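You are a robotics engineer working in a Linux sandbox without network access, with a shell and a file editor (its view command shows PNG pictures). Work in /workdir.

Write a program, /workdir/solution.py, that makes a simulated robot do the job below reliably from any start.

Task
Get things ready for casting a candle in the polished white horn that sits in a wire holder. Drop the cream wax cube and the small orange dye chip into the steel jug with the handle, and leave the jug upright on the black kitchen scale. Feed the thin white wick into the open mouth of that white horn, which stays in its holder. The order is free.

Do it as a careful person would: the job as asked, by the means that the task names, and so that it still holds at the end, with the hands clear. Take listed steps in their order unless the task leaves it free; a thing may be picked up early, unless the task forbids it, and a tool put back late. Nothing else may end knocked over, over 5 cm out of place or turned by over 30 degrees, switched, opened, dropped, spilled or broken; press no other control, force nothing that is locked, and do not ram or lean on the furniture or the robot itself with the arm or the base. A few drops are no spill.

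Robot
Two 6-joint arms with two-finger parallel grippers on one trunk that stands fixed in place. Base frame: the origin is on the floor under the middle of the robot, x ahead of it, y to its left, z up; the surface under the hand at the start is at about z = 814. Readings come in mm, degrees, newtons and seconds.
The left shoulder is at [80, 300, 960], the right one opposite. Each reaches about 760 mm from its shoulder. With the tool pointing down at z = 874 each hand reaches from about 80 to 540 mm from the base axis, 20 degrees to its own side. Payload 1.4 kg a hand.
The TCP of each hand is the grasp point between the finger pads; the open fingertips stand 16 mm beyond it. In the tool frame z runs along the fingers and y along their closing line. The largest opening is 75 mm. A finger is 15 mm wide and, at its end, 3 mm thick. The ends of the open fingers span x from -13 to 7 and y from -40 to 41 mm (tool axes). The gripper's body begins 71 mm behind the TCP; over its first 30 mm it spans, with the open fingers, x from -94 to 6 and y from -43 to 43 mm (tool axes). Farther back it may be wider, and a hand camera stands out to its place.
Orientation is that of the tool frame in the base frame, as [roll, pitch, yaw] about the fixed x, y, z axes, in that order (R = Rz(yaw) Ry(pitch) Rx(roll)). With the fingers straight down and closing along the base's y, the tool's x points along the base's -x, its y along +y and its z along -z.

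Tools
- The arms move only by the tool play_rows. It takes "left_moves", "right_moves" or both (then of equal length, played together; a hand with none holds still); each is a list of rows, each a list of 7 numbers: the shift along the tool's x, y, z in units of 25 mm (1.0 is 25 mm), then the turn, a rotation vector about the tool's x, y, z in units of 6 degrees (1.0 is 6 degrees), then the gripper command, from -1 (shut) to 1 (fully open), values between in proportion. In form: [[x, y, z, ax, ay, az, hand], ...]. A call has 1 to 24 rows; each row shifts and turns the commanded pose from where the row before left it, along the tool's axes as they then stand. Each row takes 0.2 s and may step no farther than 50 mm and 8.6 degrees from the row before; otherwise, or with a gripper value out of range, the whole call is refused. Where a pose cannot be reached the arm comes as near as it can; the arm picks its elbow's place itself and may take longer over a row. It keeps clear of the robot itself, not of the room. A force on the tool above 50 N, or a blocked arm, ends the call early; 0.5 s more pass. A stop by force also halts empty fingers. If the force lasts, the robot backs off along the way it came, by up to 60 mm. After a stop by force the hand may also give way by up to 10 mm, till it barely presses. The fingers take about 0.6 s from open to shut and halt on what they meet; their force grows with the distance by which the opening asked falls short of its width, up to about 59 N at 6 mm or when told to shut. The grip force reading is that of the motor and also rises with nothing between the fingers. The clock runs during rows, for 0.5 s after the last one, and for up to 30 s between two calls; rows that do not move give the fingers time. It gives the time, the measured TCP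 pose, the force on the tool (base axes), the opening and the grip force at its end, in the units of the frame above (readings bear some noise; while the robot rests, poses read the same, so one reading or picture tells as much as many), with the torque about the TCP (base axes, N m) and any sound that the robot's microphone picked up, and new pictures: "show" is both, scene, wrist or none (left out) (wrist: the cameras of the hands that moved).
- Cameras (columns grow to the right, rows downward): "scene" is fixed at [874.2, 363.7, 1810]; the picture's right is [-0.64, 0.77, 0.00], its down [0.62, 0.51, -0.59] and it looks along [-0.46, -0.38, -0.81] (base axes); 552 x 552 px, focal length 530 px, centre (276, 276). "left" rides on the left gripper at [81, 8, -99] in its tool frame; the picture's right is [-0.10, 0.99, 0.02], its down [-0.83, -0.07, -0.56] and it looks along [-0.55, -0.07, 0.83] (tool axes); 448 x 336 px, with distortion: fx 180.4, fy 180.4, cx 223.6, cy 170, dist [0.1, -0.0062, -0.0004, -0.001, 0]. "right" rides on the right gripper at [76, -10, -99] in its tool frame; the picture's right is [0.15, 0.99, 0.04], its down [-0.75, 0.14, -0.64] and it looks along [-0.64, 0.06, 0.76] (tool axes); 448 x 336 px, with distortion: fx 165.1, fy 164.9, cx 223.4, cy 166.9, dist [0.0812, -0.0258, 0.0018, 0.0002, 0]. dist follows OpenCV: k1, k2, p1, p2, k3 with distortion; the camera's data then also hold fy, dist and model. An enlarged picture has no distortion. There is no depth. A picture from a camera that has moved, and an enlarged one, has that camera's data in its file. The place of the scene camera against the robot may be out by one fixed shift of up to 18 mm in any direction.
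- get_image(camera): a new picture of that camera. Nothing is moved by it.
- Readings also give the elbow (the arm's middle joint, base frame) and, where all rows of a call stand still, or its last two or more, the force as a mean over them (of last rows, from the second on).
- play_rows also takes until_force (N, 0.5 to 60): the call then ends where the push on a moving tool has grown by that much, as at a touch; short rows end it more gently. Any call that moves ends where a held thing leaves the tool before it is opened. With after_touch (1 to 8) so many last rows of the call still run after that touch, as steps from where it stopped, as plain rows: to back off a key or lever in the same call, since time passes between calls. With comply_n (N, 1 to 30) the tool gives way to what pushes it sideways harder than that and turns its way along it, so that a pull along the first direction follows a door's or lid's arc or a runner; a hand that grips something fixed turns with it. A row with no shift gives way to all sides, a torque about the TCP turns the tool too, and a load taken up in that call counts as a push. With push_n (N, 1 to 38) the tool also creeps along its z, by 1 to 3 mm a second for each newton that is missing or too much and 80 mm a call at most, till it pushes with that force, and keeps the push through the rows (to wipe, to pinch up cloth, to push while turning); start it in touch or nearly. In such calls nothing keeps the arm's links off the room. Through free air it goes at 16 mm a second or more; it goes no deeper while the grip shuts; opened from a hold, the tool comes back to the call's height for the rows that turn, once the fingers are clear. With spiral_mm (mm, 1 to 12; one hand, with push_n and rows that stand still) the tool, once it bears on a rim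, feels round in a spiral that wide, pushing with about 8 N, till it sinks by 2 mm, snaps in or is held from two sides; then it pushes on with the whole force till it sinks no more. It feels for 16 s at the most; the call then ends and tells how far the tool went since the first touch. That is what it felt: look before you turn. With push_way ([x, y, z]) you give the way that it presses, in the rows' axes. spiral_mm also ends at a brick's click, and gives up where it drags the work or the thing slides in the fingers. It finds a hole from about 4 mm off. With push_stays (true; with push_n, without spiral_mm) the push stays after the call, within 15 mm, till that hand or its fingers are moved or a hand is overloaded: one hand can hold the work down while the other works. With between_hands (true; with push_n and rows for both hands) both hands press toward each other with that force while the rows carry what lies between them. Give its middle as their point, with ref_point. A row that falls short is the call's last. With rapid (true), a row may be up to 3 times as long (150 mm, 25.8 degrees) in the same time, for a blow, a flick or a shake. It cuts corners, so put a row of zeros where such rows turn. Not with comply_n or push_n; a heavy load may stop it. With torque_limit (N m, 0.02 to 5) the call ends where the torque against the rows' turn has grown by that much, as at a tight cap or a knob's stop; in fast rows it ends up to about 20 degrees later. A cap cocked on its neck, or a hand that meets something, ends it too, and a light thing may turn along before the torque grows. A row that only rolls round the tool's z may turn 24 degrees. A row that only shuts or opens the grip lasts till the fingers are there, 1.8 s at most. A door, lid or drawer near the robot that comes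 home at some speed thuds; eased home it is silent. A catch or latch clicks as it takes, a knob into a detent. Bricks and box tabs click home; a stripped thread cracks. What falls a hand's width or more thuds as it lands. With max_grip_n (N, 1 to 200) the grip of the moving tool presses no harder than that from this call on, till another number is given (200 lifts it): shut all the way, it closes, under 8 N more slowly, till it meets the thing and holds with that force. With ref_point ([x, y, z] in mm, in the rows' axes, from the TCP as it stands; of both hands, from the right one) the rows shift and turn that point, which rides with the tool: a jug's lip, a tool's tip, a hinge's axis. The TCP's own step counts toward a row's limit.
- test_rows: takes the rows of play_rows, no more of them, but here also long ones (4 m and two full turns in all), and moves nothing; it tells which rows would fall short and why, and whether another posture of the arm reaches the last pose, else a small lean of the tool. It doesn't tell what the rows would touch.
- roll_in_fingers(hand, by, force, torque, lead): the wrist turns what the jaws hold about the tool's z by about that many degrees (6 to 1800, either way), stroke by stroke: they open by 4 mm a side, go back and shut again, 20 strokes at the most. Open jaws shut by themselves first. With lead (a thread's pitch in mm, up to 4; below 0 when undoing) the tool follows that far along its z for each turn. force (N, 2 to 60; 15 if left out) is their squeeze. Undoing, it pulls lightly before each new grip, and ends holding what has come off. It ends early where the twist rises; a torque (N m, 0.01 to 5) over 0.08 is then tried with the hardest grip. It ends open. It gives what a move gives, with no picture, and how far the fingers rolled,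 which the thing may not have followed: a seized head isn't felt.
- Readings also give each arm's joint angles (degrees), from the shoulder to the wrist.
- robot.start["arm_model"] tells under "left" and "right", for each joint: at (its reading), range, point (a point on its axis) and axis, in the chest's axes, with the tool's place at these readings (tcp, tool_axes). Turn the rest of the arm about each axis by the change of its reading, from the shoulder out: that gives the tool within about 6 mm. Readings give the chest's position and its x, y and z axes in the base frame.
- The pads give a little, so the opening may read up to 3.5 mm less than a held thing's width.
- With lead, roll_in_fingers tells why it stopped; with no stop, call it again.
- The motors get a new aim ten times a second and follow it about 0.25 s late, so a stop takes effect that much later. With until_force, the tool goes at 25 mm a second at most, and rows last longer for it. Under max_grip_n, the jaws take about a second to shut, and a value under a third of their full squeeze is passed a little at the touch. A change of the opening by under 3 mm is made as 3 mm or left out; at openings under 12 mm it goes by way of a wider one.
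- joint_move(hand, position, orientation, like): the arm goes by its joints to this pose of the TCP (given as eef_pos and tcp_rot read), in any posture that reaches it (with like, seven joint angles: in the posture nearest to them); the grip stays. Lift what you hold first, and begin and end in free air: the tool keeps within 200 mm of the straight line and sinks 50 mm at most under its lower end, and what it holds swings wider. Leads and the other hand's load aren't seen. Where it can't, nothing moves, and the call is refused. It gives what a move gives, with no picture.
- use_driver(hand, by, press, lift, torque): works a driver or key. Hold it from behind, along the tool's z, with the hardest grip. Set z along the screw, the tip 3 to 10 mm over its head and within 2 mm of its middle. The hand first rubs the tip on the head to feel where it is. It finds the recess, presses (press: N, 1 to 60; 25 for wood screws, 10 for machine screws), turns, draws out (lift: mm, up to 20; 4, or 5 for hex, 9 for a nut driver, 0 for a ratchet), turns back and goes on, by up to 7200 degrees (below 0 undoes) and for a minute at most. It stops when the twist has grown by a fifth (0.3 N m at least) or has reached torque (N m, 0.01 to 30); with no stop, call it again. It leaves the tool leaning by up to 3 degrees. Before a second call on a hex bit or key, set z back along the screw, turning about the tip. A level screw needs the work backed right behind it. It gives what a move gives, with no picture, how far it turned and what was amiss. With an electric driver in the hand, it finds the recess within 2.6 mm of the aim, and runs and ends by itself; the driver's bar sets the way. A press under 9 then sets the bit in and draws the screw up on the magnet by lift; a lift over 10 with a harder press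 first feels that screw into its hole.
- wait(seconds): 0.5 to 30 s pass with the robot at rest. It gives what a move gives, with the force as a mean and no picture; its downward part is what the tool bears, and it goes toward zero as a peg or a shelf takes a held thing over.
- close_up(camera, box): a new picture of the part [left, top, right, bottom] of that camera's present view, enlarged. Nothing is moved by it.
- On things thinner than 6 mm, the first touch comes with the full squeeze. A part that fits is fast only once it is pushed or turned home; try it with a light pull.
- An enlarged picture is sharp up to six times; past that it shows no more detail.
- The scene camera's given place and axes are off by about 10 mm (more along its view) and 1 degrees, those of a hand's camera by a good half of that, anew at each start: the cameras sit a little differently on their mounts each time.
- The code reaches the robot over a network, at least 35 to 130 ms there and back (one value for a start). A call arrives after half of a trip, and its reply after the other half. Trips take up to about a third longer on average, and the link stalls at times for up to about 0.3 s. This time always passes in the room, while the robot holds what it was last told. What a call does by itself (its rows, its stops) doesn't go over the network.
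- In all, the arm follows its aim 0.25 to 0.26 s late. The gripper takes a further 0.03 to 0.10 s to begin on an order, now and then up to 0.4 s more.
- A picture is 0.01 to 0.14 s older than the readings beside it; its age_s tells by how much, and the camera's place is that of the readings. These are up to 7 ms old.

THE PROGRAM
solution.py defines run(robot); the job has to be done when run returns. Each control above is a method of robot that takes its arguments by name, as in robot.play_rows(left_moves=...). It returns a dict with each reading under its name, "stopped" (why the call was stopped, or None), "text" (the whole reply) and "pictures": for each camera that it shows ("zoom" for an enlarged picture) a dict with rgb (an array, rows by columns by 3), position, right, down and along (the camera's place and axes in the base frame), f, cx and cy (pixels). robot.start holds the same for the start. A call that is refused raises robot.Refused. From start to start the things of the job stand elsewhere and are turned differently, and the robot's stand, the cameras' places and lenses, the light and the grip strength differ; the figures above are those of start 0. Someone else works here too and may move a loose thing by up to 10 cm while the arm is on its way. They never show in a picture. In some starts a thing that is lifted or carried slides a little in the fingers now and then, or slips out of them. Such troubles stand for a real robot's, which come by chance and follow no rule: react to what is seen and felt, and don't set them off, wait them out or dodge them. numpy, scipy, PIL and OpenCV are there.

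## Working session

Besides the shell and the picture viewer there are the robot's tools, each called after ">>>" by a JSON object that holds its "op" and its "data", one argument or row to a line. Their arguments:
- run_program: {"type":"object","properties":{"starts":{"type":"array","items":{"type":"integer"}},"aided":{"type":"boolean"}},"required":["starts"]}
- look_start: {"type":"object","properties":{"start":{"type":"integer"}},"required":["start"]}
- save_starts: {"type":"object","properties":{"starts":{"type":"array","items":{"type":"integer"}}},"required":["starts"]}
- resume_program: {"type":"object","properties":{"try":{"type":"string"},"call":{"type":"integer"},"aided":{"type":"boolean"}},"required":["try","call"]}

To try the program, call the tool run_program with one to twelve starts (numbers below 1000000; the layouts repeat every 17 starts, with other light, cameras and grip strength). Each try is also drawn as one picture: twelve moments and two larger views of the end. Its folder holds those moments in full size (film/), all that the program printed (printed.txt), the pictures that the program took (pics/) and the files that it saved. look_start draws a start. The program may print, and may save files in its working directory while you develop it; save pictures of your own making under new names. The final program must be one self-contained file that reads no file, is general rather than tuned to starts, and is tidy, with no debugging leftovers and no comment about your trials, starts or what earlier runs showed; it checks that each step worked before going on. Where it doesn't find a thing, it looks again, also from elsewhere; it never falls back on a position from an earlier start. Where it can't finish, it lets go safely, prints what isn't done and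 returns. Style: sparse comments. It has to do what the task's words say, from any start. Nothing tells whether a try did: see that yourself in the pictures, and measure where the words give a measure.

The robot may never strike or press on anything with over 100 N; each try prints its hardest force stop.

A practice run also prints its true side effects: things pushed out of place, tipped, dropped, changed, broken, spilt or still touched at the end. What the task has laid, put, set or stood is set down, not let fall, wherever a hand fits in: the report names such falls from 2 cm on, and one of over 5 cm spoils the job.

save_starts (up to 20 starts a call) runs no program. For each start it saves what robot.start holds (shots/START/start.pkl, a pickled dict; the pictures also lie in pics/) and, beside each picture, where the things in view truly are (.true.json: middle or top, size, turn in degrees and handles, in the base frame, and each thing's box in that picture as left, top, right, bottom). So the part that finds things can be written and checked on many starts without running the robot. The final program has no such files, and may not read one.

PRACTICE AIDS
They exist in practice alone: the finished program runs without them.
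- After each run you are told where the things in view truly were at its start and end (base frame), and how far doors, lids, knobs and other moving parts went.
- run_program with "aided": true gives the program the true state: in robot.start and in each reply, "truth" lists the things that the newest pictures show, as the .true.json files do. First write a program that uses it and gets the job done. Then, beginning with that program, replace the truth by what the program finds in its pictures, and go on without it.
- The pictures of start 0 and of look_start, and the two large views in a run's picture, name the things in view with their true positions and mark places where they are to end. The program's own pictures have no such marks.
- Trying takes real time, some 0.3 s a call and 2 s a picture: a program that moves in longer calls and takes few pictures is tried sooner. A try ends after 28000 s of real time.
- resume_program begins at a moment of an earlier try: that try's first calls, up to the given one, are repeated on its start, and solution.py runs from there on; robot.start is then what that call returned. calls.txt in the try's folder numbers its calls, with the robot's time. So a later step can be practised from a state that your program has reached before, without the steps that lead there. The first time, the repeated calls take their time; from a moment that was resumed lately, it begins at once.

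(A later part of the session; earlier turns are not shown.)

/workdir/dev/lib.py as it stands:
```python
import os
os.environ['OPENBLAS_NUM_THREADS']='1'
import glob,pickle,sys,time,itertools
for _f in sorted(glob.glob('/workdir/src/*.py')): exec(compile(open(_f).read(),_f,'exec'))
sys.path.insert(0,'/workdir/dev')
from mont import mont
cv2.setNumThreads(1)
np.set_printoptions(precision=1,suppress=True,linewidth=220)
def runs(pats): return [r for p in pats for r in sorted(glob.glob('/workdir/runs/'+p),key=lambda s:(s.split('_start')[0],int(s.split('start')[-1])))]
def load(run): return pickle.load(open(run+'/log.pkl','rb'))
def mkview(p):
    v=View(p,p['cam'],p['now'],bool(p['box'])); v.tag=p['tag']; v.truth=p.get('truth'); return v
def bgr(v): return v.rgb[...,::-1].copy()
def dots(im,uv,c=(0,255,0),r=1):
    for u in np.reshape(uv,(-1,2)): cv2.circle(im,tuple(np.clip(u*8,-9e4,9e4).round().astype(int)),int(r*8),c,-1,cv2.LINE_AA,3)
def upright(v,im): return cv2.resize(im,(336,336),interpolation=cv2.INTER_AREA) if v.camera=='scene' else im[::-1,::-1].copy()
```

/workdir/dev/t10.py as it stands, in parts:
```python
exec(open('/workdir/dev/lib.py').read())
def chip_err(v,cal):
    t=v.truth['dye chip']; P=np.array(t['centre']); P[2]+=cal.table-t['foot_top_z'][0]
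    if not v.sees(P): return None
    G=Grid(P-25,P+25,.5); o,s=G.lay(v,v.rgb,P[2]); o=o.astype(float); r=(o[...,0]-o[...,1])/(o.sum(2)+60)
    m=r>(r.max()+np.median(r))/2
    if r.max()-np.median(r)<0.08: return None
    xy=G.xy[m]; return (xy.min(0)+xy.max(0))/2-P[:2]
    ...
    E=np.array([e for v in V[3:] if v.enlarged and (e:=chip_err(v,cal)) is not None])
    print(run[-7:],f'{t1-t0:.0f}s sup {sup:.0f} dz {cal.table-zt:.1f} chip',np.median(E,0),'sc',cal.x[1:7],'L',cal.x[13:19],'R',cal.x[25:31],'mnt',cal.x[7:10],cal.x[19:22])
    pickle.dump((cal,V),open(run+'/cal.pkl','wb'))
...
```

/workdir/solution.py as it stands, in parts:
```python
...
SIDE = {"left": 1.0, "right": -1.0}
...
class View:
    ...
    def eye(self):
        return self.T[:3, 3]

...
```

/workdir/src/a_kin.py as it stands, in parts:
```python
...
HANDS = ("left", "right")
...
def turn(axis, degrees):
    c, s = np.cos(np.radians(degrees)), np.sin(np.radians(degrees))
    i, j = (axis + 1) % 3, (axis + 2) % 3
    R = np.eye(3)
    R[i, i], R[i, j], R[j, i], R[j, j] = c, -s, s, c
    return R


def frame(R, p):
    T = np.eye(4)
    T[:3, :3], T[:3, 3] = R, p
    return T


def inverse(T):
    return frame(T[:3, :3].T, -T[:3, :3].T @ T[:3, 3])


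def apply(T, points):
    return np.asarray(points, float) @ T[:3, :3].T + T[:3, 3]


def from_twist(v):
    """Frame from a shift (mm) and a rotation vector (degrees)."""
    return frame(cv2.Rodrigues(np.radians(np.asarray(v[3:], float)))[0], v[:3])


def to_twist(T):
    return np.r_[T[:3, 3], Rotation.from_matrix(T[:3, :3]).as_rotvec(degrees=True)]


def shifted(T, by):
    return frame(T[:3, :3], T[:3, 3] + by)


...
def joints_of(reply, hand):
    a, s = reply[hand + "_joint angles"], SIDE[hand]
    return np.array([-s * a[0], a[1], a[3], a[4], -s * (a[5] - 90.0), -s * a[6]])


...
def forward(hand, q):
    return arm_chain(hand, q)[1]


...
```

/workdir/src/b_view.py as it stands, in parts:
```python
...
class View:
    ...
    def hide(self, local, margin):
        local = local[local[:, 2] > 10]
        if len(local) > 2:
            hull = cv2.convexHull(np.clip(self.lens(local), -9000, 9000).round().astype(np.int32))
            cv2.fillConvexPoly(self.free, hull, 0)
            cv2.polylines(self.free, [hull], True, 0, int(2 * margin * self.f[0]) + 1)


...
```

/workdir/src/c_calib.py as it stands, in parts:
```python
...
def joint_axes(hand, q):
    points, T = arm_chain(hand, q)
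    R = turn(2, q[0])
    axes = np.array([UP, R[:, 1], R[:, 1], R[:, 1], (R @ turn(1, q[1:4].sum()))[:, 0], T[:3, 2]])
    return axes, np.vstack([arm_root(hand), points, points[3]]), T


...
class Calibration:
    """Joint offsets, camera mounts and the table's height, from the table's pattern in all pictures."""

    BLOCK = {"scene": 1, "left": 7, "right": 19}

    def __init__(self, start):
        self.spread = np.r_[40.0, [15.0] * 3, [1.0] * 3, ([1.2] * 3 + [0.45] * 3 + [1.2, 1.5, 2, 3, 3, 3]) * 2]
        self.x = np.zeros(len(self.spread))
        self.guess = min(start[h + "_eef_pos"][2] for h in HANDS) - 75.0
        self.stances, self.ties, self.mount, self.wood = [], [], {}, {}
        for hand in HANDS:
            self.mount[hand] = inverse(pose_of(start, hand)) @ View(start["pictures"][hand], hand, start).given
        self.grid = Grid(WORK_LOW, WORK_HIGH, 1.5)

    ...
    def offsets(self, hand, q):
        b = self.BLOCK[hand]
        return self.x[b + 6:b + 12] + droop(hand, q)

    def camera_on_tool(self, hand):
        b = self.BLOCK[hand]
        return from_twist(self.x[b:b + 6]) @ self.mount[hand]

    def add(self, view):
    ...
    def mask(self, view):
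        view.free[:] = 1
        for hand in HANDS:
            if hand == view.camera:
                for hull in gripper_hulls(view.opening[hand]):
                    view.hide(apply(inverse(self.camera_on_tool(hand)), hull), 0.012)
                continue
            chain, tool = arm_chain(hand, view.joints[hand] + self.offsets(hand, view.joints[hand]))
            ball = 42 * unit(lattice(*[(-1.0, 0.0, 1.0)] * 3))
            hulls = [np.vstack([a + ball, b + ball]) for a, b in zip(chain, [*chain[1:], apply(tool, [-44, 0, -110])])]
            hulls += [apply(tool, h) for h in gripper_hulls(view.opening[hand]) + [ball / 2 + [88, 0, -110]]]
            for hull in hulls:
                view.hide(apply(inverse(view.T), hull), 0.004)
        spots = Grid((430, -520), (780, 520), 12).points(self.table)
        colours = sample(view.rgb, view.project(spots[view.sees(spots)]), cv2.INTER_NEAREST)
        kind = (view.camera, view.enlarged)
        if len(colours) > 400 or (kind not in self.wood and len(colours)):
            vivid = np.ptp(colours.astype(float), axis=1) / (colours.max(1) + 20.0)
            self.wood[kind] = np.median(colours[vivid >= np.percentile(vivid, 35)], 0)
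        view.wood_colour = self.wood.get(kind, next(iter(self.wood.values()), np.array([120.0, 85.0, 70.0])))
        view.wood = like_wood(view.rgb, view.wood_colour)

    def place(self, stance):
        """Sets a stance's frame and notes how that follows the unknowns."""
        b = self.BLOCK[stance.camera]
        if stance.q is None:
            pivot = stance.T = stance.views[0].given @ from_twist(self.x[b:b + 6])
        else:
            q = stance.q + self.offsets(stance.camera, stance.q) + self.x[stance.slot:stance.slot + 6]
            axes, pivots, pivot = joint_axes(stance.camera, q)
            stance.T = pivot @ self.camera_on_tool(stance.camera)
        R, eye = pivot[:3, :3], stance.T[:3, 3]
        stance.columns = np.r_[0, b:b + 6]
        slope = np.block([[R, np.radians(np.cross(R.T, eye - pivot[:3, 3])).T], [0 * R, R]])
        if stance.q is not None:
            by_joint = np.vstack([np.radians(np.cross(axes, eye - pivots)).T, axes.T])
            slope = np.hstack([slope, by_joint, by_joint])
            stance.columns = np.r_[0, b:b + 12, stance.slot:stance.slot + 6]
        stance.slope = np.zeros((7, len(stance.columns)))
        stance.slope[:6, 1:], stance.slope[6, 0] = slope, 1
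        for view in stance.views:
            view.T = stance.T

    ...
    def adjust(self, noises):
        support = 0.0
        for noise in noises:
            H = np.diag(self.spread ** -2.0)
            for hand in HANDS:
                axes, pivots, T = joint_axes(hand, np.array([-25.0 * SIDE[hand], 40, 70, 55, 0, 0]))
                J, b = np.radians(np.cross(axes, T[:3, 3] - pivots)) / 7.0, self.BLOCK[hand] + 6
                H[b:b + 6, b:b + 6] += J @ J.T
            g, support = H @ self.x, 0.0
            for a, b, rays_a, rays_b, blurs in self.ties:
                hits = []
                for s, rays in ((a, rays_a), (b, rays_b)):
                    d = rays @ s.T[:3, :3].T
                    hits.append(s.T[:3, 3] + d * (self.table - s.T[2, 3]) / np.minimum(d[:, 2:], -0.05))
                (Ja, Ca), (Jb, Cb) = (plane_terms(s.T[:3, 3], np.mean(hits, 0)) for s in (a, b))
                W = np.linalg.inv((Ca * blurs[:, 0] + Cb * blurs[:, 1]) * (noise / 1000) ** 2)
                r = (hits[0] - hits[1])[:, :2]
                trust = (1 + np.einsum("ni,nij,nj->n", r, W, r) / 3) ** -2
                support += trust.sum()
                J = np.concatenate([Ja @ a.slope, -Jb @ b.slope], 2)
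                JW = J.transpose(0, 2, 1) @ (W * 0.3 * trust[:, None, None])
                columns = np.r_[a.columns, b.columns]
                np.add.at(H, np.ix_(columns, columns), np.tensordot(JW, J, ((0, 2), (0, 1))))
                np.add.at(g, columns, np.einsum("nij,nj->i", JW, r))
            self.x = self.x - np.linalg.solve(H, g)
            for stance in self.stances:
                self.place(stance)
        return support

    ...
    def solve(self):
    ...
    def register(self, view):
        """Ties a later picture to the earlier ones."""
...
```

```bash
cd /workdir && cat runs/004_start7/log.txt | cut -c1-220 | head -120; ls runs/004_start7; cat dev/tags.py dev/mont.py
```

```text
   T tabbed wick [651.0, -20.0, 851.0] -104.0 0 [800.0, 903.0] [14.0, 14.0, 103.0]
   T tabbed wick [651.0, -20.0, 851.0] -104.0 0 [800.0, 903.0] [14.0, 14.0, 103.0]
     settle [-1.6 -2.4 -6.7]
     settle [-0.9 -0.5 -4.3]
     settle [-1.3  0.  -3.1]
     settled [1.1 0.3 4.2]
   T tabbed wick [651.0, -20.0, 851.0] -104.0 0 [800.0, 903.0] [14.0, 14.0, 103.0]
jaws 0 28.2 left pos [646.4 -18.6 883.6] lag [2.6 1.9 6.5] F [-0.9, 1.1, 0.5] open 1.2 58.9
   T tabbed wick [653.0, -16.0, 851.0] -103.0 3 [800.0, 903.0] [14.0, 14.0, 103.0]
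lift 30.4 left pos [647.5 -16.9 936.4] lag [  0.2   1.1 -13.2] F [-0.3, 0.5, -2.4] open 1.2 59.2
lean 24
     settle [ 2.8  0.3 -6.1]
     settle [ 1.1 -0.4 -2.9]
     settle [ 0.1 -0.   1.8]
     settled [ 0.1 -0.   1.4]
over 36.8 left pos [ 697.    18.6 1128.8] lag [-3.6  0.2  5.2] F [-9.0, 3.6, -2.9] open 1.2 59.4
   T tabbed wick [711.0, 10.0, 1098.0] -99.0 24 [1048.0, 1148.0] [14.0, 14.0, 103.0]
lean 19
in 41.5 left pos [ 717.     7.9 1058.9] lag [-2.  -1.   8.9] F [-10.6, 3.3, -2.8] open 1.2 59.1
   T tabbed wick [729.0, 3.0, 1026.0] -99.0 19 [975.0, 1077.0] [14.0, 14.0, 103.0]
jaws 25 42.9 left pos [ 717.7    8.3 1056.4] lag [-1.3 -0.6  6.4] F [-3.6, 0.3, 0.9] open 25.2 0.1
   T tabbed wick [723.0, 5.0, 983.0] -93.0 14 [932.0, 1035.0] [14.0, 14.0, 103.0]
   T polished horn [816.0, 11.0, 938.0] 6.0 1 [846.0, 1030.0] [222.0, 55.0, 182.0]
wax cube left tilt 11
   T wax cube [420.0, -21.0, 812.0] -68.0 0 [800.0, 824.0] [29.0, 29.0, 25.0]
   T wax cube [420.0, -21.0, 812.0] -68.0 0 [800.0, 824.0] [29.0, 29.0, 25.0]
     settle [ 0.1 -2.   5.4]
     settled [ 0.2 -0.8  1.2]
     settle [ -2.1   1.7 -10.7]
     settle [ 0.  -0.1  0.1]
at 60.1 left pos [419.4 -19.5 822.9] lag [1.7 0.3 4.6] F [5.7, -5.0, 1.0] open 53.2 0.0
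jaws 0 62.9 left pos [418.  -19.7 820.9] lag [0.3 0.1 2.6] F [-5.0, 3.3, 0.8] open 28.2 17.0
lift 65.6 left pos [419.9 -19.4 933.8] lag [0.5 0.2 0.8] F [-5.9, 6.1, -2.1] open 28.2 16.4
   T wax cube [425.0, -22.0, 925.0] -70.0 0 [913.0, 937.0] [29.0, 29.0, 25.0]
overjug 69.9 left pos [ 499.7  274.9 1004.5] lag [-0.9 -0.3  4.8] F [6.4, -1.1, 3.5] open 28.2 15.7
   T wax cube [506.0, 273.0, 995.0] -6.0 3 [981.0, 1008.0] [29.0, 29.0, 25.0]
   T big wax jug [483.0, 286.0, 863.0] 151.0 0 [800.0, 925.0] [143.0, 98.0, 126.0]
   !! None ['heard: thud']
jaws 41 74.5 left pos [499.6 274.7 923.9] lag [-1.  -0.5 -5.8] F [0.8, -0.3, -1.4] open 41.2 0.1
   T wax cube [507.0, 283.0, 817.0] 2.0 0 [804.0, 829.0] [29.0, 29.0, 25.0]
   T big wax jug [483.0, 286.0, 863.0] 151.0 0 [800.0, 925.0] [143.0, 98.0, 126.0]
dye chip left tilt 20
   T dye chip [544.0, 92.0, 804.0] 135.0 0 [800.0, 809.0] [14.0, 14.0, 10.0]
   T dye chip [544.0, 92.0, 804.0] 135.0 0 [800.0, 809.0] [14.0, 14.0, 10.0]
     settle [ 1.9 -0.9  5.6]
     settled [ 0.5 -0.3  0.7]
     settle [ -3.2   1.1 -12.7]
     settle [-0.8  0.2 -1.9]
     settled [-0.8  0.2 -1.7]
at 90.8 left pos [542.9  93.7 821.1] lag [ 2.8 -0.7  9.7] F [6.7, -3.4, 4.6] open 38.0 0.0
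jaws 0 93.6 left pos [538.7  90.5 820.2] lag [-1.4 -3.9  8.8] F [-0.5, -0.3, 3.3] open 13.8 17.1
lift 96.2 left pos [541.4  91.1 932.5] lag [-0.7 -2.8  3.1] F [-7.8, 1.4, -2.4] open 13.8 17.2
   T dye chip [542.0, 91.0, 915.0] 132.0 3 [910.0, 920.0] [14.0, 14.0, 10.0]
overjug 99.8 left pos [ 499.8  274.3 1004. ] lag [-0.8 -0.9  4.3] F [2.8, 0.1, 2.4] open 13.6 16.9
   T dye chip [501.0, 273.0, 989.0] 174.0 5 [984.0, 995.0] [14.0, 14.0, 10.0]
   T big wax jug [483.0, 286.0, 863.0] 151.0 0 [800.0, 925.0] [143.0, 98.0, 126.0]
jaws 26 104.4 left pos [498.6 274.7 923.8] lag [-2.  -0.5 -5.9] F [-0.3, -0.4, -0.8] open 25.6 0.0
   T dye chip [498.0, 274.0, 834.0] 170.0 0 [829.0, 839.0] [14.0, 14.0, 10.0]
   T big wax jug [483.0, 286.0, 863.0] 151.0 0 [800.0, 925.0] [143.0, 98.0, 126.0]
jug left 50
   T big wax jug [483.0, 286.0, 863.0] 151.0 0 [800.0, 925.0] [143.0, 98.0, 126.0]
     settle [-0.7  0.7 -4.8]
     settle [ 1.   0.3 -0.4]
   T big wax jug [483.0, 286.0, 863.0] 151.0 0 [800.0, 925.0] [143.0, 98.0, 126.0]
jaws 0 117.6 left pos [500.3 312.9 921.4] lag [ 0.7 -1.   4.9] F [0.1, -0.8, 2.7] open 7.2 58.7
   T big wax jug [479.0, 285.0, 864.0] 142.0 2 [798.0, 929.0] [143.0, 98.0, 126.0]
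lift20 119.6 left pos [494.2 313.1 923.6] lag [ -6.   -0.2 -17.3] F [0.2, -0.2, -5.5] open 7.2 58.7
   T big wax jug [470.0, 286.0, 866.0] 142.0 3 [799.0, 933.0] [143.0, 98.0, 126.0]
lift55 121.8 left pos [485.4 313.7 945.1] lag [-14.8   0.4 -30.8] F [3.3, -0.9, -7.2] open 7.2 59.0
   T big wax jug [458.0, 287.0, 888.0] 142.0 6 [817.0, 960.0] [143.0, 98.0, 126.0]
carried 129.3 left pos [552.2 -75.2 952.8] lag [ -6.4  11.2 -24.1] F [-11.2, 8.9, -7.5] open 7.2 59.7
   T big wax jug [518.0, -73.0, 892.0] 105.0 6 [820.0, 963.0] [143.0, 98.0, 126.0]
down20 131.4 left pos [557.7 -79.8 945.8] lag [ -0.9   6.6 -13.1] F [4.0, -2.5, 0.2] open 7.2 59.1
   T big wax jug [525.0, -79.0, 883.0] 105.0 4 [815.0, 952.0] [143.0, 98.0, 126.0]
down12 132.6 left pos [559.1 -81.1 945.1] lag [ 0.5  5.3 -5.8] F [6.2, -4.1, 2.7] open 7.2 59.4
   T big wax jug [528.0, -81.0, 882.0] 105.0 3 [816.0, 949.0] [143.0, 98.0, 126.0]
down6 133.8 left pos [560.9 -83.3 944.2] lag [ 2.3  3.1 -0.7] F [6.5, -4.6, 2.5] open 7.2 58.7
   T big wax jug [531.0, -84.0, 881.0] 105.0 2 [816.0, 947.0] [143.0, 98.0, 126.0]
down0 135.0 left pos [562.3 -84.1 943.4] lag [3.7 2.3 4.5] F [5.5, -5.2, 3.7] open 7.2 59.6
   T big wax jug [532.0, -86.0, 880.0] 105.0 1 [816.0, 944.0] [143.0, 98.0, 126.0]
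down-6 136.2 left pos [563.6 -85.6 943. ] lag [ 5.   0.8 10.1] F [9.0, -7.2, 5.8] open 7.2 59.1
   T big wax jug [534.0, -87.0, 880.0] 105.0 0 [817.0, 943.0] [143.0, 98.0, 126.0]
jaws 30 137.4 left pos [563.8 -85.7 942.9] lag [ 5.2  0.7 10. ] F [5.4, -2.9, 2.1] open 30.2 0.2
   T big wax jug [534.0, -88.0, 880.0] 106.0 0 [817.0, 942.0] [143.0, 98.0, 126.0]
cal.pkl
calls.txt
film
film.png
log.pkl
log.txt
pics
printed.txt
solution.py
import pickle,cv2,sys,re
sys.path.insert(0,'/workdir/dev')
from mont import mont
L=pickle.load(open(f'/workdir/runs/{sys.argv[1]}/log.pkl','rb'))
ims=[]
for i,p in enumerate(L):
    if re.fullmatch(sys.argv[2],p['tag']) or re.fullmatch(sys.argv[2],p['tag']+':'+p['cam']) or re.fullmatch(sys.argv[2],str(i)):
        im=p['rgb'][...,::-1]
        im=cv2.resize(im,(336,336),interpolation=cv2.INTER_AREA) if p['cam']=='scene' else im[::-1,::-1].copy()
        cv2.putText(im,f"{i} {p['tag']} {p['cam']}",(3,14),0,0.5,(0,255,255),1); ims.append(im)
mont(ims,int(sys.argv[3]) if len(sys.argv)>3 else 4,'/workdir/dev/v.png',float(sys.argv[4]) if len(sys.argv)>4 else 1)
import cv2,sys,numpy as np
def mont(ims,cols,out,scale=1.0):
    h=max(i.shape[0] for i in ims); w=max(i.shape[1] for i in ims)
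    rows=(len(ims)+cols-1)//cols
    M=np.zeros((rows*h,cols*w,3),np.uint8)
    for k,i in enumerate(ims):
        if i.ndim==2: i=cv2.cvtColor(i,cv2.COLOR_GRAY2BGR)
        M[(k//cols)*h:(k//cols)*h+i.shape[0],(k%cols)*w:(k%cols)*w+i.shape[1]]=i
    if scale!=1: M=cv2.resize(M,None,fx=scale,fy=scale,interpolation=cv2.INTER_AREA if scale<1 else cv2.INTER_CUBIC)
    cv2.imwrite(out,M)
if __name__=='__main__':
    cols=int(sys.argv[1]); sc=float(sys.argv[2])
    ims=[]
    for f in sys.argv[3:]:
        i=cv2.imread(f); cv2.putText(i,f.split('/')[-1][:-4],(3,14),0,0.5,(0,255,255),1); ims.append(i)
    mont(ims,cols,'/workdir/dev/v.png',sc)
```

```bash
cd /workdir && cat dev/t6.py | head -100; cat dev/t7.py
```

```text
exec(open('/workdir/src/a_kin.py').read()+open('/workdir/src/b_view.py').read())
import pickle,sys,itertools,time
np.set_printoptions(precision=2,suppress=True,linewidth=200)
sys.path.insert(0,'/workdir/dev')
from mont import mont

class Sheet:
    def __init__(s,view,grid,z,half):
        s.view,s.grid,s.z,s.half=view,grid,z,half
        t,seen=grid.lay(view,view.tone,z,0.4)
        s.im=np.clip(blur(t,1.0)-blur(t,5.0),-0.25,0.25)
        s.ok=cv2.erode(seen.astype(np.uint8),np.ones((2*half+1,)*2,np.uint8),borderValue=0)
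        s.corner=cv2.cornerMinEigenVal(s.im,half+1)*s.ok
        peak=(s.corner==cv2.dilate(s.corner,disc(half*0.7)))&(s.corner>2e-5)
        s.pts=np.argwhere(peak); s.pts=s.pts[np.argsort(-s.corner[peak])][:200]
def match(a,b,reach,least=0.7):
    h=a.half; out=[]
    for r,c in a.pts:
        if not b.ok[r,c]: continue
        r0,c0=max(r-h-reach,0),max(c-h-reach,0)
        win=b.im[r0:r+h+reach+1,c0:c+h+reach+1]
        S=cv2.matchTemplate(win,a.im[r-h:r+h+1,c-h:c+h+1],cv2.TM_CCOEFF_NORMED)
        _,best,_,(j,i)=cv2.minMaxLoc(S)
        if best<least or not(0<i<S.shape[0]-1 and 0<j<S.shape[1]-1) or not b.ok[r0+i+h,c0+j+h]: continue
        g=np.array([S[i,j+1]-S[i,j-1],S[i+1,j]-S[i-1,j]])/2
        x=(S[i+1,j+1]+S[i-1,j-1]-S[i+1,j-1]-S[i-1,j+1])/4
        H=-np.array([[S[i,j+1]+S[i,j-1]-2*best,x],[x,S[i+1,j]+S[i-1,j]-2*best]])
        w=np.linalg.eigvalsh(H)
        if w[0]<0.01: continue
        d=np.linalg.solve(H,g)
        if abs(d).max()>1.2: continue
        out.append([c,r,c0+j+h+d[0],r0+i+h+d[1]])
    return np.array(out).reshape(-1,4)
def resid(Ta,Tb,ra,rb,z):
    da=ra@Ta[:3,:3].T; db=rb@Tb[:3,:3].T
    X=Ta[:3,3]+da*((z-Ta[2,3])/da[:,2])[:,None]
    Y=Tb[:3,3]+db*((z-Tb[2,3])/db[:,2])[:,None]
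    return ((X-Y)[:,:2]/(norm(X-Ta[:3,3])+norm(Y-Tb[:3,3]))[:,None]*1000)
def torques(h,q):
    pts,T=arm_chain(h,q)
    R=turn(2,q[0]);R4=R@turn(1,q[1]+q[2]+q[3])
    axes=[R[:,2],R[:,1],R[:,1],R[:,1],R4[:,0],T[:3,2]]
    org=[arm_root(h),pts[0],pts[1],pts[2],pts[3],pts[3]]
    ms=[(1,(pts[0]+pts[1])/2,1.2),(2,(pts[1]+pts[2])/2,0.9),(3,(pts[2]+pts[3])/2,0.5),(5,pts[3]+T[:3,2]*60,1.0)]
    return np.array([sum(axes[j]@np.cross(c-org[j],[0,0,-9.81*m])/1000 for k,c,m in ms if k>=j) for j in range(6)])
for run in sys.argv[1:]:
    L=pickle.load(open(f'/workdir/runs/{run}/log.pkl','rb'))
    z=L[0]['truth'][0]['foot_top_z'][0]
    V=[]
    for p in L:
        if p['box'] or (p['cam']=='scene' and any(v.camera=='scene' for v in V)): continue
        v=View(p,p['cam'],p['now'])
        if v.camera!='scene':
            v.C=inverse(pose_of(p['now'],v.camera))@v.T
            for hh in gripper_hulls(v.opening[v.camera]): v.hide(apply(inverse(v.C),hh),0.05)
        V.append(v)
    n=len(V); x=np.zeros((n,6))
    for step,half,reach,sig in [(3.5,10,16,4),(2,10,7,1.5),(1.5,11,4,0.8)]:
        t0=time.time()
        G=Grid((280,-700),(900,600),step)
        S=[Sheet(v,G,z,half) for v in V]
        M=[]
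        for i,j in itertools.combinations(range(n),2):
            m=match(S[i],S[j],reach)
            if len(m)>=6 and reach>10:
                A,inl=cv2.estimateAffine2D(m[:,:2].copy(),m[:,2:].copy(),ransacReprojThreshold=2); m=m[inl.ravel()>0]
            if len(m)<6: continue
            M.append((i,j,unit(apply(inverse(V[i].T),G.place(m[:,:2],z))),unit(apply(inverse(V[j].T),G.place(m[:,2:],z)))))
        t1=time.time()
        for it in range(8):
            W=np.tile([1/10]*3+[1/2]*3,n)**2
            H=np.diag(W); g=W*x.ravel()
            Ts=[[v.given@from_twist(x[k]+d) for d in np.vstack([np.zeros(6),np.eye(6)*1e-3])] for k,v in enumerate(V)]
            allr=[]
            for i,j,ra,rb in M:
                r=resid(Ts[i][0],Ts[j][0],ra,rb,z); allr.append(norm(r))
                J=np.array([(resid(T,Ts[j][0],ra,rb,z)-r).ravel() for T in Ts[i][1:]]+[(resid(Ts[i][0],T,ra,rb,z)-r).ravel() for T in Ts[j][1:]]).T/1e-3
                w=np.repeat(1/(1+(norm(r)/sig)**2)**2,2)/sig**2
                ix=np.r_[6*i:6*i+6,6*j:6*j+6]
                H[np.ix_(ix,ix)]+=J.T@(J*w[:,None]); g[ix]+=J.T@(w*r.ravel())
            x-=np.linalg.solve(H,g).reshape(n,6)
        for k,v in enumerate(V): v.T=v.given@from_twist(x[k])
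        allr=np.concatenate(allr); print(step,len(M),len(allr),np.percentile(allr,[25,50,75,90]),round(t1-t0,1),round(time.time()-t1,1))
    cnt=np.zeros(n)
    for i,j,ra,rb in M: cnt[i]+=len(ra);cnt[j]+=len(ra)
    D=[(v.camera,v.joints[v.camera],torques(v.camera,v.joints[v.camera]),inverse(forward(v.camera,v.joints[v.camera]))@v.given,v.T,cnt[k],x[k]) for k,v in enumerate(V) if v.camera!='scene']
    pickle.dump((z,D),open(f'/workdir/dev/ba_{run}.pkl','wb'))
    for h in HANDS:
        X=np.array([d[6] for d in D if d[0]==h and d[5]>150]); print(h,len(X),X.mean(0),X.std(0))
exec(open('/workdir/src/a_kin.py').read())
import pickle,sys
np.set_printoptions(precision=2,suppress=True,linewidth=200)
for run in sys.argv[1:]:
    z,D=pickle.load(open(f'/workdir/dev/ba_{run}.pkl','rb'))
    D=[d for d in D if d[5]>200]
    def res(p):
        o=[]
        for h,q,tau,C,T,c,_ in D:
            a=p[4:22] if h=='left' else p[22:]
            Tm=forward(h,q+a[:6]+a[12:]*tau)@C@from_twist(a[6:12])
            c0=np.array([500,0,z])
            Tw=frame(turn(2,p[2])@T[:3,:3],c0+turn(2,p[2])@(T[:3,3]-c0)*(1+p[3]/100)+[p[0],p[1],0])
            o.append(to_twist(inverse(Tm)@Tw))
        return np.array(o)
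    sg=np.r_[[20,20,3,3],np.tile([2]*6+[4]*3+[.6]*3+[.5]*6,2)]
    r=least_squares(lambda p:np.r_[(res(p)/[1,1,1,.2,.2,.2]).ravel(),p/sg],np.zeros(40),loss='soft_l1')
    print(run,r.x[:4]);print(r.x[4:].reshape(6,6));print('rms',res(r.x).std(0),len(D))
```

```bash
cd /workdir && cat > dev/t11.py <<'E'
exec(open('/workdir/src/a_kin.py').read())
import pickle,sys
np.set_printoptions(precision=2,suppress=True,linewidth=200)
for run in sys.argv[1:]:
    z,D=pickle.load(open(f'/workdir/dev/ba_{run}.pkl','rb'))
    D=[d for d in D if d[5]>200]
    def res(p):
        o=[]
        for h,q,tau,C,T,c,_ in D:
            a=p[4:28] if h=='left' else p[28:]
            Tm=shifted(forward(h,q+a[:6]+a[12:18]*tau),a[18:21])@from_twist(a[6:12])@C
            c0=np.array([500,0,z])
            Tw=frame(turn(2,p[2])@T[:3,:3],c0+turn(2,p[2])@(T[:3,3]-c0)*(1+p[3]/100)+[p[0],p[1],0])
            o.append(to_twist(inverse(Tm)@Tw))
        return np.array(o)
    for name,s in dict(A=[3]*6+[5]*3+[.6]*3+[.2]*6+[.01]*6,B=[.3]*6+[5]*3+[3]*3+[.2]*6+[.01]*6,C=[3]*6+[5]*3+[.6]*3+[.2]*6+[20]*3+[.01]*3,D=[3]*6+[15]*3+[3]*3+[.2]*6+[20]*3+[.01]*3).items():
        sg=np.r_[[20,20,3,3],np.tile(s,2)]
        r=least_squares(lambda p:np.r_[(res(p)/[1,1,1,.2,.2,.2]).ravel(),p/sg],np.zeros(52),loss='soft_l1',x_scale=sg)
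        print(run,name,'cost %.0f'%r.cost,r.x[:4],'rms',res(r.x).std(0),len(D))
        if name in 'AD':
            for h,a in zip(HANDS,r.x[4:].reshape(2,24)):
                e=np.mean([shifted(forward(h,d[1]+a[:6]+a[12:18]*d[2]),a[18:21])[:3,3]-forward(h,d[1])[:3,3] for d in D if d[0]==h],0)
                print('    ',a[:6],a[6:12],a[18:21],'tcp',e)
E
time python dev/t11.py 003_start0 003_start5 003_start9
```

```text
003_start0 A cost 57 [ 1.81 -3.33  0.33  0.04] rms [0.96 1.07 0.6  0.14 0.13 0.16] 38
     [-0.42 -0.49 -0.28 -0.67 -0.36 -0.8 ] [ 0.11 -2.87 -0.68  0.31  0.48 -0.  ] [-0.  0.  0.] tcp [ 0.07 -2.24  1.94]
     [-1.25 -0.7   0.92 -0.68 -2.69 -1.31] [-1.68 -1.05  3.34  0.5   0.21 -0.04] [ 0. -0. -0.] tcp [-0.9  -1.77 -0.93]
003_start0 B cost 71 [ 2.48 -2.36  0.43  0.08] rms [1.01 1.1  0.65 0.16 0.13 0.16] 38
003_start0 C cost 55 [ 2.11 -0.58  0.66  0.42] rms [0.93 1.05 0.54 0.14 0.13 0.16] 38
003_start0 D cost 53 [ 2.19 -0.56  0.65  0.44] rms [0.93 1.04 0.55 0.14 0.13 0.16] 38
     [-0.14 -0.38 -0.06 -1.08 -0.39 -0.47] [ 0.98 -3.22  0.43  0.32  0.5  -0.37] [-3.01  1.79  4.13] tcp [-1.04  0.85  4.53]
     [-0.88 -0.4  -0.36 -0.01 -2.82 -0.68] [-2.43 -1.63  2.64  0.65  0.26 -0.63] [ 0.8  -1.23 -2.56] tcp [-0.94 -0.07 -0.71]
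003_start5 A cost 162 [-15.44   8.71   1.29  -2.84] rms [1.55 2.62 1.35 0.3  0.23 0.27] 38
     [-0.55 -2.07  5.49  1.43 -1.6  -1.64] [-5.22 -4.69  7.32 -0.02  0.79 -0.02] [ 0.  0. -0.] tcp [-20.07   8.8  -15.08]
     [ 2.16 -2.4   6.15 -3.07 -0.78  2.85] [-5.84 -4.23  3.64 -0.35 -0.27  0.12] [-0. -0. -0.] tcp [-14.06  12.84 -11.42]
003_start5 B cost 204 [-10.28   7.8    1.27  -2.06] rms [1.59 2.44 2.21 0.33 0.23 0.28] 38
003_start5 C cost 99 [-1.22  2.21  0.54  0.59] rms [1.   1.15 0.63 0.32 0.2  0.26] 38
003_start5 D cost 96 [-1.22  2.2   0.54  0.58] rms [1.   1.15 0.63 0.32 0.2  0.27] 38
     [-1.73  0.35 -0.46  3.43 -1.66 -1.13] [-4.72 -5.64  5.82 -0.13  0.87 -0.93] [ 4.62 12.2   3.41] tcp [-10.34  12.09  -4.61]
     [ 1.75  0.36  1.03 -1.37 -0.91  1.59] [-4.03 -1.79  4.19 -0.07 -0.34  1.67] [ -3.33 -16.24   7.18] tcp [-7.33 -2.06  1.08]
003_start9 A cost 189 [11.73 -3.78 -1.45  3.39] rms [1.97 3.74 2.08 0.27 0.31 0.41] 33
     [ 1.08 -1.77 -1.32  1.26  2.07  2.91] [-9.64  8.96  0.81 -1.44  0.85  0.04] [-0. -0.  0.] tcp [-4.32  5.71  7.77]
     [-1.9   0.47 -2.44  0.82 -1.75  0.2 ] [ 1.98  0.9  -7.78  0.49  0.73 -0.  ] [0. 0. 0.] tcp [ 4.67 -5.81  5.24]
003_start9 B cost 212 [10.26 -5.84 -1.55  2.94] rms [2.18 3.89 1.91 0.3  0.31 0.42] 33
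003_start9 C cost 186 [ 8.69  0.19 -0.87  3.76] rms [1.84 3.82 1.85 0.27 0.31 0.41] 33
003_start9 D cost 180 [ 8.64  0.19 -0.85  3.78] rms [1.82 3.88 1.77 0.27 0.31 0.41] 33
     [ 1.56 -2.21  0.49  0.02  2.18  1.58] [-7.33 10.    5.78 -1.61  0.93  1.24] [-6.93  1.32 11.61] tcp [-10.6    8.42  14.92]
     [-1.32  0.53 -2.32  0.51 -1.82  0.1 ] [ 2.98  0.58 -7.26  0.56  0.81  0.09] [-1.39 -1.51  3.06] tcp [ 2.97 -3.34  7.47]
real	0m32.847s
user	0m48.253s
sys	0m0.071s
```

```bash
cd /workdir && python - <<'E'
s=open('src/c_calib.py').read()
s=s.replace('BLOCK = {"scene": 1, "left": 7, "right": 19}','BLOCK = {"scene": 1, "left": 7, "right": 22}')
s=s.replace('''        self.spread = np.r_[40.0, [15.0] * 3, [1.0] * 3, ([1.2] * 3 + [0.45] * 3 + [1.2, 1.5, 2, 3, 3, 3]) * 2]
''','''        arm = [1.2] * 3 + [0.45] * 3 + [1.5, 1.2, 1.5, 3, 2.5, 3] + [20.0] * 3
        self.spread = np.r_[40.0, [13.0] * 3, [0.9] * 3, arm, arm]
        self.first = {h: joints_of(start, h) for h in HANDS}
        self.tcp_spread = 4.0
''')
s=s.replace('''    def camera_on_tool(self, hand):''','''    def root_shift(self, hand):
        b = self.BLOCK[hand]
        return self.x[b + 12:b + 15]

    def camera_on_tool(self, hand):''')
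s=s.replace('''view.hide(apply(inverse(view.T), hull), 0.004)''','''view.hide(apply(inverse(view.T), hull + self.root_shift(hand)), 0.004)''')
s=s.replace('''            slope = np.hstack([slope, by_joint, by_joint])
            stance.columns = np.r_[0, b:b + 12, stance.slot:stance.slot + 6]
''','''            slope = np.hstack([slope, by_joint, np.eye(6, 3), by_joint])
            stance.columns = np.r_[0, b:b + 15, stance.slot:stance.slot + 6]
            stance.T = shifted(stance.T, self.root_shift(stance.camera))
''')
s=s.replace('''                axes, pivots, T = joint_axes(hand, np.array([-25.0 * SIDE[hand], 40, 70, 55, 0, 0]))
                J, b = np.radians(np.cross(axes, T[:3, 3] - pivots)) / 7.0, self.BLOCK[hand] + 6
                H[b:b + 6, b:b + 6] += J @ J.T
''','''                axes, pivots, T = joint_axes(hand, self.first[hand])
                J = np.vstack([np.radians(np.cross(axes, T[:3, 3] - pivots)), np.eye(3)]) / self.tcp_spread
                b = self.BLOCK[hand] + 6
                H[b:b + 9, b:b + 9] += J @ J.T
''')
open('src/c_calib.py','w').write(s)
E
cat > dev/t12.py <<'E'
exec(open('/workdir/dev/lib.py').read())
exec(open('/workdir/dev/t10.py').read().split('for run in')[0].split('\n',1)[1])
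def true_tool(cal,h,q): return shifted(forward(h,q+cal.offsets(h,q)),cal.root_shift(h))
for run in runs(sys.argv[2:]):
    L=load(run); st=dict(L[0]['now'],pictures={p['cam']:p for p in L[:3]})
    t0=time.time(); cal=Calibration(st); cal.tcp_spread=float(sys.argv[1]); V=[mkview(p) for p in L[:25]]
    for v in V: cal.add(v)
    sup=cal.solve(); t1=time.time()
    zt=L[24]['truth']['wax cube']['foot_top_z'][0]
    def rep():
        E=np.array([e for v in V[3:] if v.enlarged and (e:=chip_err(v,cal)) is not None])
        print(run[-7:],f'sup {sup:.0f} dz {cal.table-zt:.1f} chip',np.median(E,0),'sc',cal.x[1:4],'L',cal.x[13:22],'R',cal.x[28:37],'tcp',*[true_tool(cal,h,cal.first[h])[:3,3]-forward(h,cal.first[h])[:3,3] for h in HANDS])
    rep()
    for p in L[25:]:
        if p['cam']!='scene' and (p['tag'].endswith('_pre') or p['tag']=='overjug'):
            v=mkview(p); cal.add(v)
            if v.enlarged: cal.register(v)
    sup=cal.adjust((1.2,)); rep()
E
(python dev/t12.py 10 '004_*' '005_start[0-4]' > /tmp/a.txt &  python dev/t12.py 10 '005_start[5-9]' '005_start1?' > /tmp/b.txt; wait; cat /tmp/a.txt /tmp/b.txt)
```

```text
_start7 sup 740 dz -0.5 chip [ 1.6 -0.1] sc [ 2.4 -1.3  0.9] L [-0.5  0.8 -1.5  3.  -1.3  2.2  7.2 -2.8 -2.8] R [ -0.9   0.2  -0.4  -4.2  -2.7  -2.7 -19.3  -0.8   3. ] tcp [ 1.2 -0.1  0.4] [ 0.2 -0.6  0.4]
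_start7 sup 1232 dz 1.2 chip [ 0.2 -1.6] sc [ 1.9 -1.   4.2] L [-0.6  0.3 -0.6  2.6 -1.4  1.9  9.5 -3.3 -1.7] R [ -0.9  -0.1   0.1  -4.4  -2.7  -2.6 -17.7  -0.8   3.7] tcp [ 1.1 -1.4  0.5] [ 0.2 -0.3  1.2]
start13 sup 603 dz 2.4 chip [1.6 1. ] sc [-1.2 11.4  3.4] L [  0.2   0.6  -0.9  -4.   -0.6  -0.4 -21.3  -1.1   5.9] R [-0.2  0.4 -0.6 -0.7 -1.3 -4.2 -2.1  1.9  2.5] tcp [-0.9  1.2  2.7] [2.9 1.1 1.3]
start13 sup 1374 dz 2.5 chip [1.6 0.6] sc [-0.5 11.   2.6] L [ -0.    0.6  -0.7  -4.1  -0.8  -0.5 -21.   -0.9   6.1] R [-0.2  0.5 -0.7 -0.6 -1.2 -4.2 -2.8  1.6  2.4] tcp [-0.9  1.   2. ] [2.6 0.9 1.4]
_start0 sup 731 dz 1.1 chip [-0.8  0.5] sc [-6.4  5.2  3. ] L [-0.1  0.3 -0.9 -0.4 -0.4 -0.7 -5.1  2.6  0.4] R [-1.   0.7 -1.2  0.5 -3.  -1.1 -4.5 -2.5  0.7] tcp [-0.7  2.3  0.8] [-1.3 -0.4  1.2]
_start0 sup 1444 dz 2.4 chip [-0.5  1. ] sc [-5.4  5.2  6. ] L [-0.2 -0.1 -0.1 -0.8 -0.5 -0.7 -3.7  2.3  2.3] R [-1.   0.2 -0.3  0.1 -3.  -0.9 -2.1 -2.   1. ] tcp [-0.3  1.7  2.3] [-1.5  0.4  0.6]
_start1 sup 551 dz 2.7 chip [-1.  -0.2] sc [ 3.   8.1 13.3] L [ 0.5  0.5 -0.9  5.1  1.4  1.3 13.3  1.7 -0.8] R [ 0.1  1.  -1.6  0.7  0.5 -3.9 -4.7  0.1  2.4] tcp [-4.1  0.3  4.3] [-0.6 -3.3  2.8]
_start1 sup 2048 dz 2.2 chip [1.5 0. ] sc [ 5.5 10.7  5.8] L [ 0.4  1.  -1.4  5.1  1.4  1.1 10.5  5.3 -1.7] R [ 0.2  1.3 -2.1  0.7  0.7 -4.3 -6.7  0.9  2. ] tcp [-4.8  3.6  3. ] [-0.2 -3.4  2.4]
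_start2 sup 451 dz -2.6 chip [ 2.8 -2.8] sc [ 3.2  3.  -7. ] L [  0.2   0.5  -0.5  -3.9   0.4  -1.9 -16.3   0.1   3.8] R [-1.   0.9 -1.1  1.9 -2.8  2.5  3.5 -6.3 -0.3] tcp [ 1.7 -1.1 -0.3] [ 0.1 -1.9 -0.1]
_start2 sup 852 dz -2.5 chip [ 2.5 -2.5] sc [ 2.4  1.7 -8.1] L [  0.2   0.4  -0.4  -3.9   0.3  -1.9 -16.1  -0.1   3.8] R [-0.9  0.7 -0.7  1.6 -2.8  2.6  3.9 -6.4 -1. ] tcp [ 1.6 -1.2  0. ] [-0.4 -1.6 -1.2]
_start3 sup 803 dz 0.2 chip [1.1 1.4] sc [ 0.7  5.3 -1.1] L [-0.3  0.9 -1.2  2.7 -1.9  0.8  7.3 -1.5 -0. ] R [  0.2  -0.1  -0.1  -6.1  -0.3   2.6 -24.9  -3.2   3.5] tcp [0.6 2.8 1.1] [1.1 0.4 1.2]
_start3 sup 1581 dz 1.2 chip [0.6 0.5] sc [0.4 5.2 0.2] L [-0.5  0.5 -0.4  2.2 -2.1  0.6  8.4 -1.2  0.9] R [  0.1  -0.2   0.   -6.   -0.3   2.5 -23.6  -3.3   3.8] tcp [-0.   2.6  0.9] [1.6 0.2 1.5]
_start4 sup 482 dz 0.2 chip [-1.1 -2.8] sc [ 4.   5.2 -3.3] L [  0.2   0.7  -1.1  -2.3   0.4  -0.2 -15.1  -0.8   3.6] R [-0.1  0.7 -0.7  4.8  1.1 -2.7 15.3  3.  -2.6] tcp [-0.6 -1.1  1.8] [-2.4 -3.1  0. ]
_start4 sup 746 dz 1.2 chip [-1.5 -2.5] sc [ 3.8  4.9 -0.9] L [  0.2   0.6  -0.8  -2.4   0.4  -0.3 -13.8  -1.4   4.3] R [-0.1  0.5 -0.3  4.7  1.1 -2.7 16.8  3.9 -2.1] tcp [-0.5 -1.7  1.9] [-2.2 -2.   0.5]
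_start5 sup 633 dz -0.5 chip [-3.   0.2] sc [ 3.2 -0.4 -5.9] L [ 0.1  0.6  0.4  4.  -1.  -1.9 13.4 -2.2  0.6] R [-0.8  0.2 -0.1 -0.4 -1.6  3.1 -1.4 -0.1  1. ] tcp [-6.6 -0.2 -1.3] [-0.1  2.3 -0.7]
_start5 sup 1559 dz -1.5 chip [-4.2  0.8] sc [ 3.3 -0.8 -8.9] L [ 0.1  1.1 -0.8  4.6 -1.1 -2.  12.7 -0.2 -0.2] R [-0.6  0.5 -0.7 -0.2 -1.5  3.2 -4.3 -1.8 -0.8] tcp [-5.3  1.9 -0.9] [-1.1  1.4 -1.6]
_start6 sup 500 dz 1.6 chip [0.  2.1] sc [-2.8  8.7 -1. ] L [ -0.2   0.6  -0.9  -2.8  -1.9   0.5 -15.5  -2.6   3. ] R [ 0.6  0.1 -0.2 -0.7  1.6 -1.9 -0.7  4.9  1.1] tcp [-0.9  1.3  0.3] [2.8 2.5 0.7]
_start6 sup 1013 dz 1.9 chip [0.  2.1] sc [-2.7  8.7 -0.4] L [ -0.3   0.4  -0.4  -3.2  -2.    0.5 -15.3  -2.9   3.7] R [ 0.6  0.  -0.2 -0.7  1.6 -1.9 -0.5  5.2  0.9] tcp [-1.   1.   0.4] [2.8 2.6 0.8]
_start8 sup 408 dz -1.9 chip [-1.2 -1.1] sc [ 5.2 10.3  0.1] L [ 0.4  0.4 -0.4  3.2 -0.   1.5  7.5 -2.3 -0.4] R [-0.5  0.4 -0.8  1.1 -0.6 -4.9 -1.5  1.9 -0.1] tcp [-4.7  0.4  1.9] [-3.  -3.1  0.7]
_start8 sup 698 dz -1.1 chip [-1.8 -1.6] sc [ 7.  10.9  0.1] L [ 0.2  0.6 -0.6  3.4 -0.   1.3  7.9 -1.8 -1. ] R [-0.5  0.5 -0.9  1.2 -0.6 -5.  -2.4  1.7  0.5] tcp [-4.3 -0.2  1.4] [-3.6 -3.5  1.5]
_start9 sup 298 dz 0.8 chip [1.2 1.2] sc [0. 0. 0.] L [ 0.5  0.  -0.1 -1.8  2.2  4.1 -6.7 -0.1  2. ] R [-0.6  0.3 -0.8  0.3 -1.6 -0.1 -2.  -0.7 -1. ] tcp [ 1.1 -0.2  0.6] [0.2 0.5 0.1]
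_start9 sup 411 dz 0.9 chip [0.1 2.5] sc [0. 0. 0.] L [ 0.5 -0.1 -0.1 -1.7  2.2  4.  -6.2 -0.3  0.6] R [-0.5  0.3 -0.6  0.1 -1.5 -0.1 -1.8 -0.4  0.4] tcp [ 1.1 -0.5  0.1] [0.  0.7 0.5]
start10 sup 521 dz 1.5 chip [-0.1 -2.4] sc [ 1.8 14.6 -2.7] L [  0.6   0.2  -0.2  -2.7  -0.8  -0.3 -14.   -6.6   4.9] R [-0.3 -0.1  0.2 -1.7 -1.6 -0.1 -3.4 -4.2  2.8] tcp [-2.2 -1.6  2.6] [ 2.3 -1.6  1.2]
start10 sup 895 dz 2.8 chip [ 0.  -2.5] sc [ 3.2 14.3 -0.7] L [  0.4   0.2  -0.4  -2.4  -0.8  -0.5 -12.8  -6.1   4.8] R [-0.3 -0.3  0.5 -1.9 -1.6 -0.1 -2.8 -3.5  3. ] tcp [-1.1 -2.3  3.1] [ 2.1 -0.9  1.2]
start11 sup 634 dz 2.4 chip [ 1.2 -1.2] sc [-7.  -3.2 10.5] L [ 0.5  0.2  0.1  1.5  1.9 -1.2  9.1  1.3  0.9] R [-0.3 -0.2  0.1  1.1  0.1  3.1  6.4  0.   0.8] tcp [ 2.  -1.4  0.1] [0.5 0.7 1.9]
start11 sup 1418 dz 1.7 chip [ 1.5 -0.8] sc [-6.4 -3.7  7.3] L [ 0.3  0.4 -0.2  1.4  1.7 -1.3  7.6  3.3  0. ] R [-0.3  0.1 -0.4  1.3  0.1  3.1  4.4 -1.   0.2] tcp [ 1.8 -0.  -0.8] [ 0.4 -0.4  1.7]
start15 sup 871 dz 1.6 chip [ 0.  -0.4] sc [1.3 4.  4.2] L [ 0.2  0.8 -1.3  2.  -0.3  0.4  1.3 -1.2  0.5] R [ 0.   0.9 -1.7  0.1  0.7 -0.3 -6.2  0.7  1. ] tcp [-1.5  1.3  1.9] [ 0.5 -1.3  1.4]
start15 sup 1683 dz 2.6 chip [-0.5 -0.8] sc [2.2 3.8 8. ] L [ 0.   0.6 -0.9  1.7 -0.5  0.3  1.9 -1.4  1.6] R [ 0.   0.6 -1.1 -0.2  0.7 -0.2 -6.3  0.4  1.6] tcp [-1.7  0.5  2.5] [-0.9 -1.6  1.5]
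```

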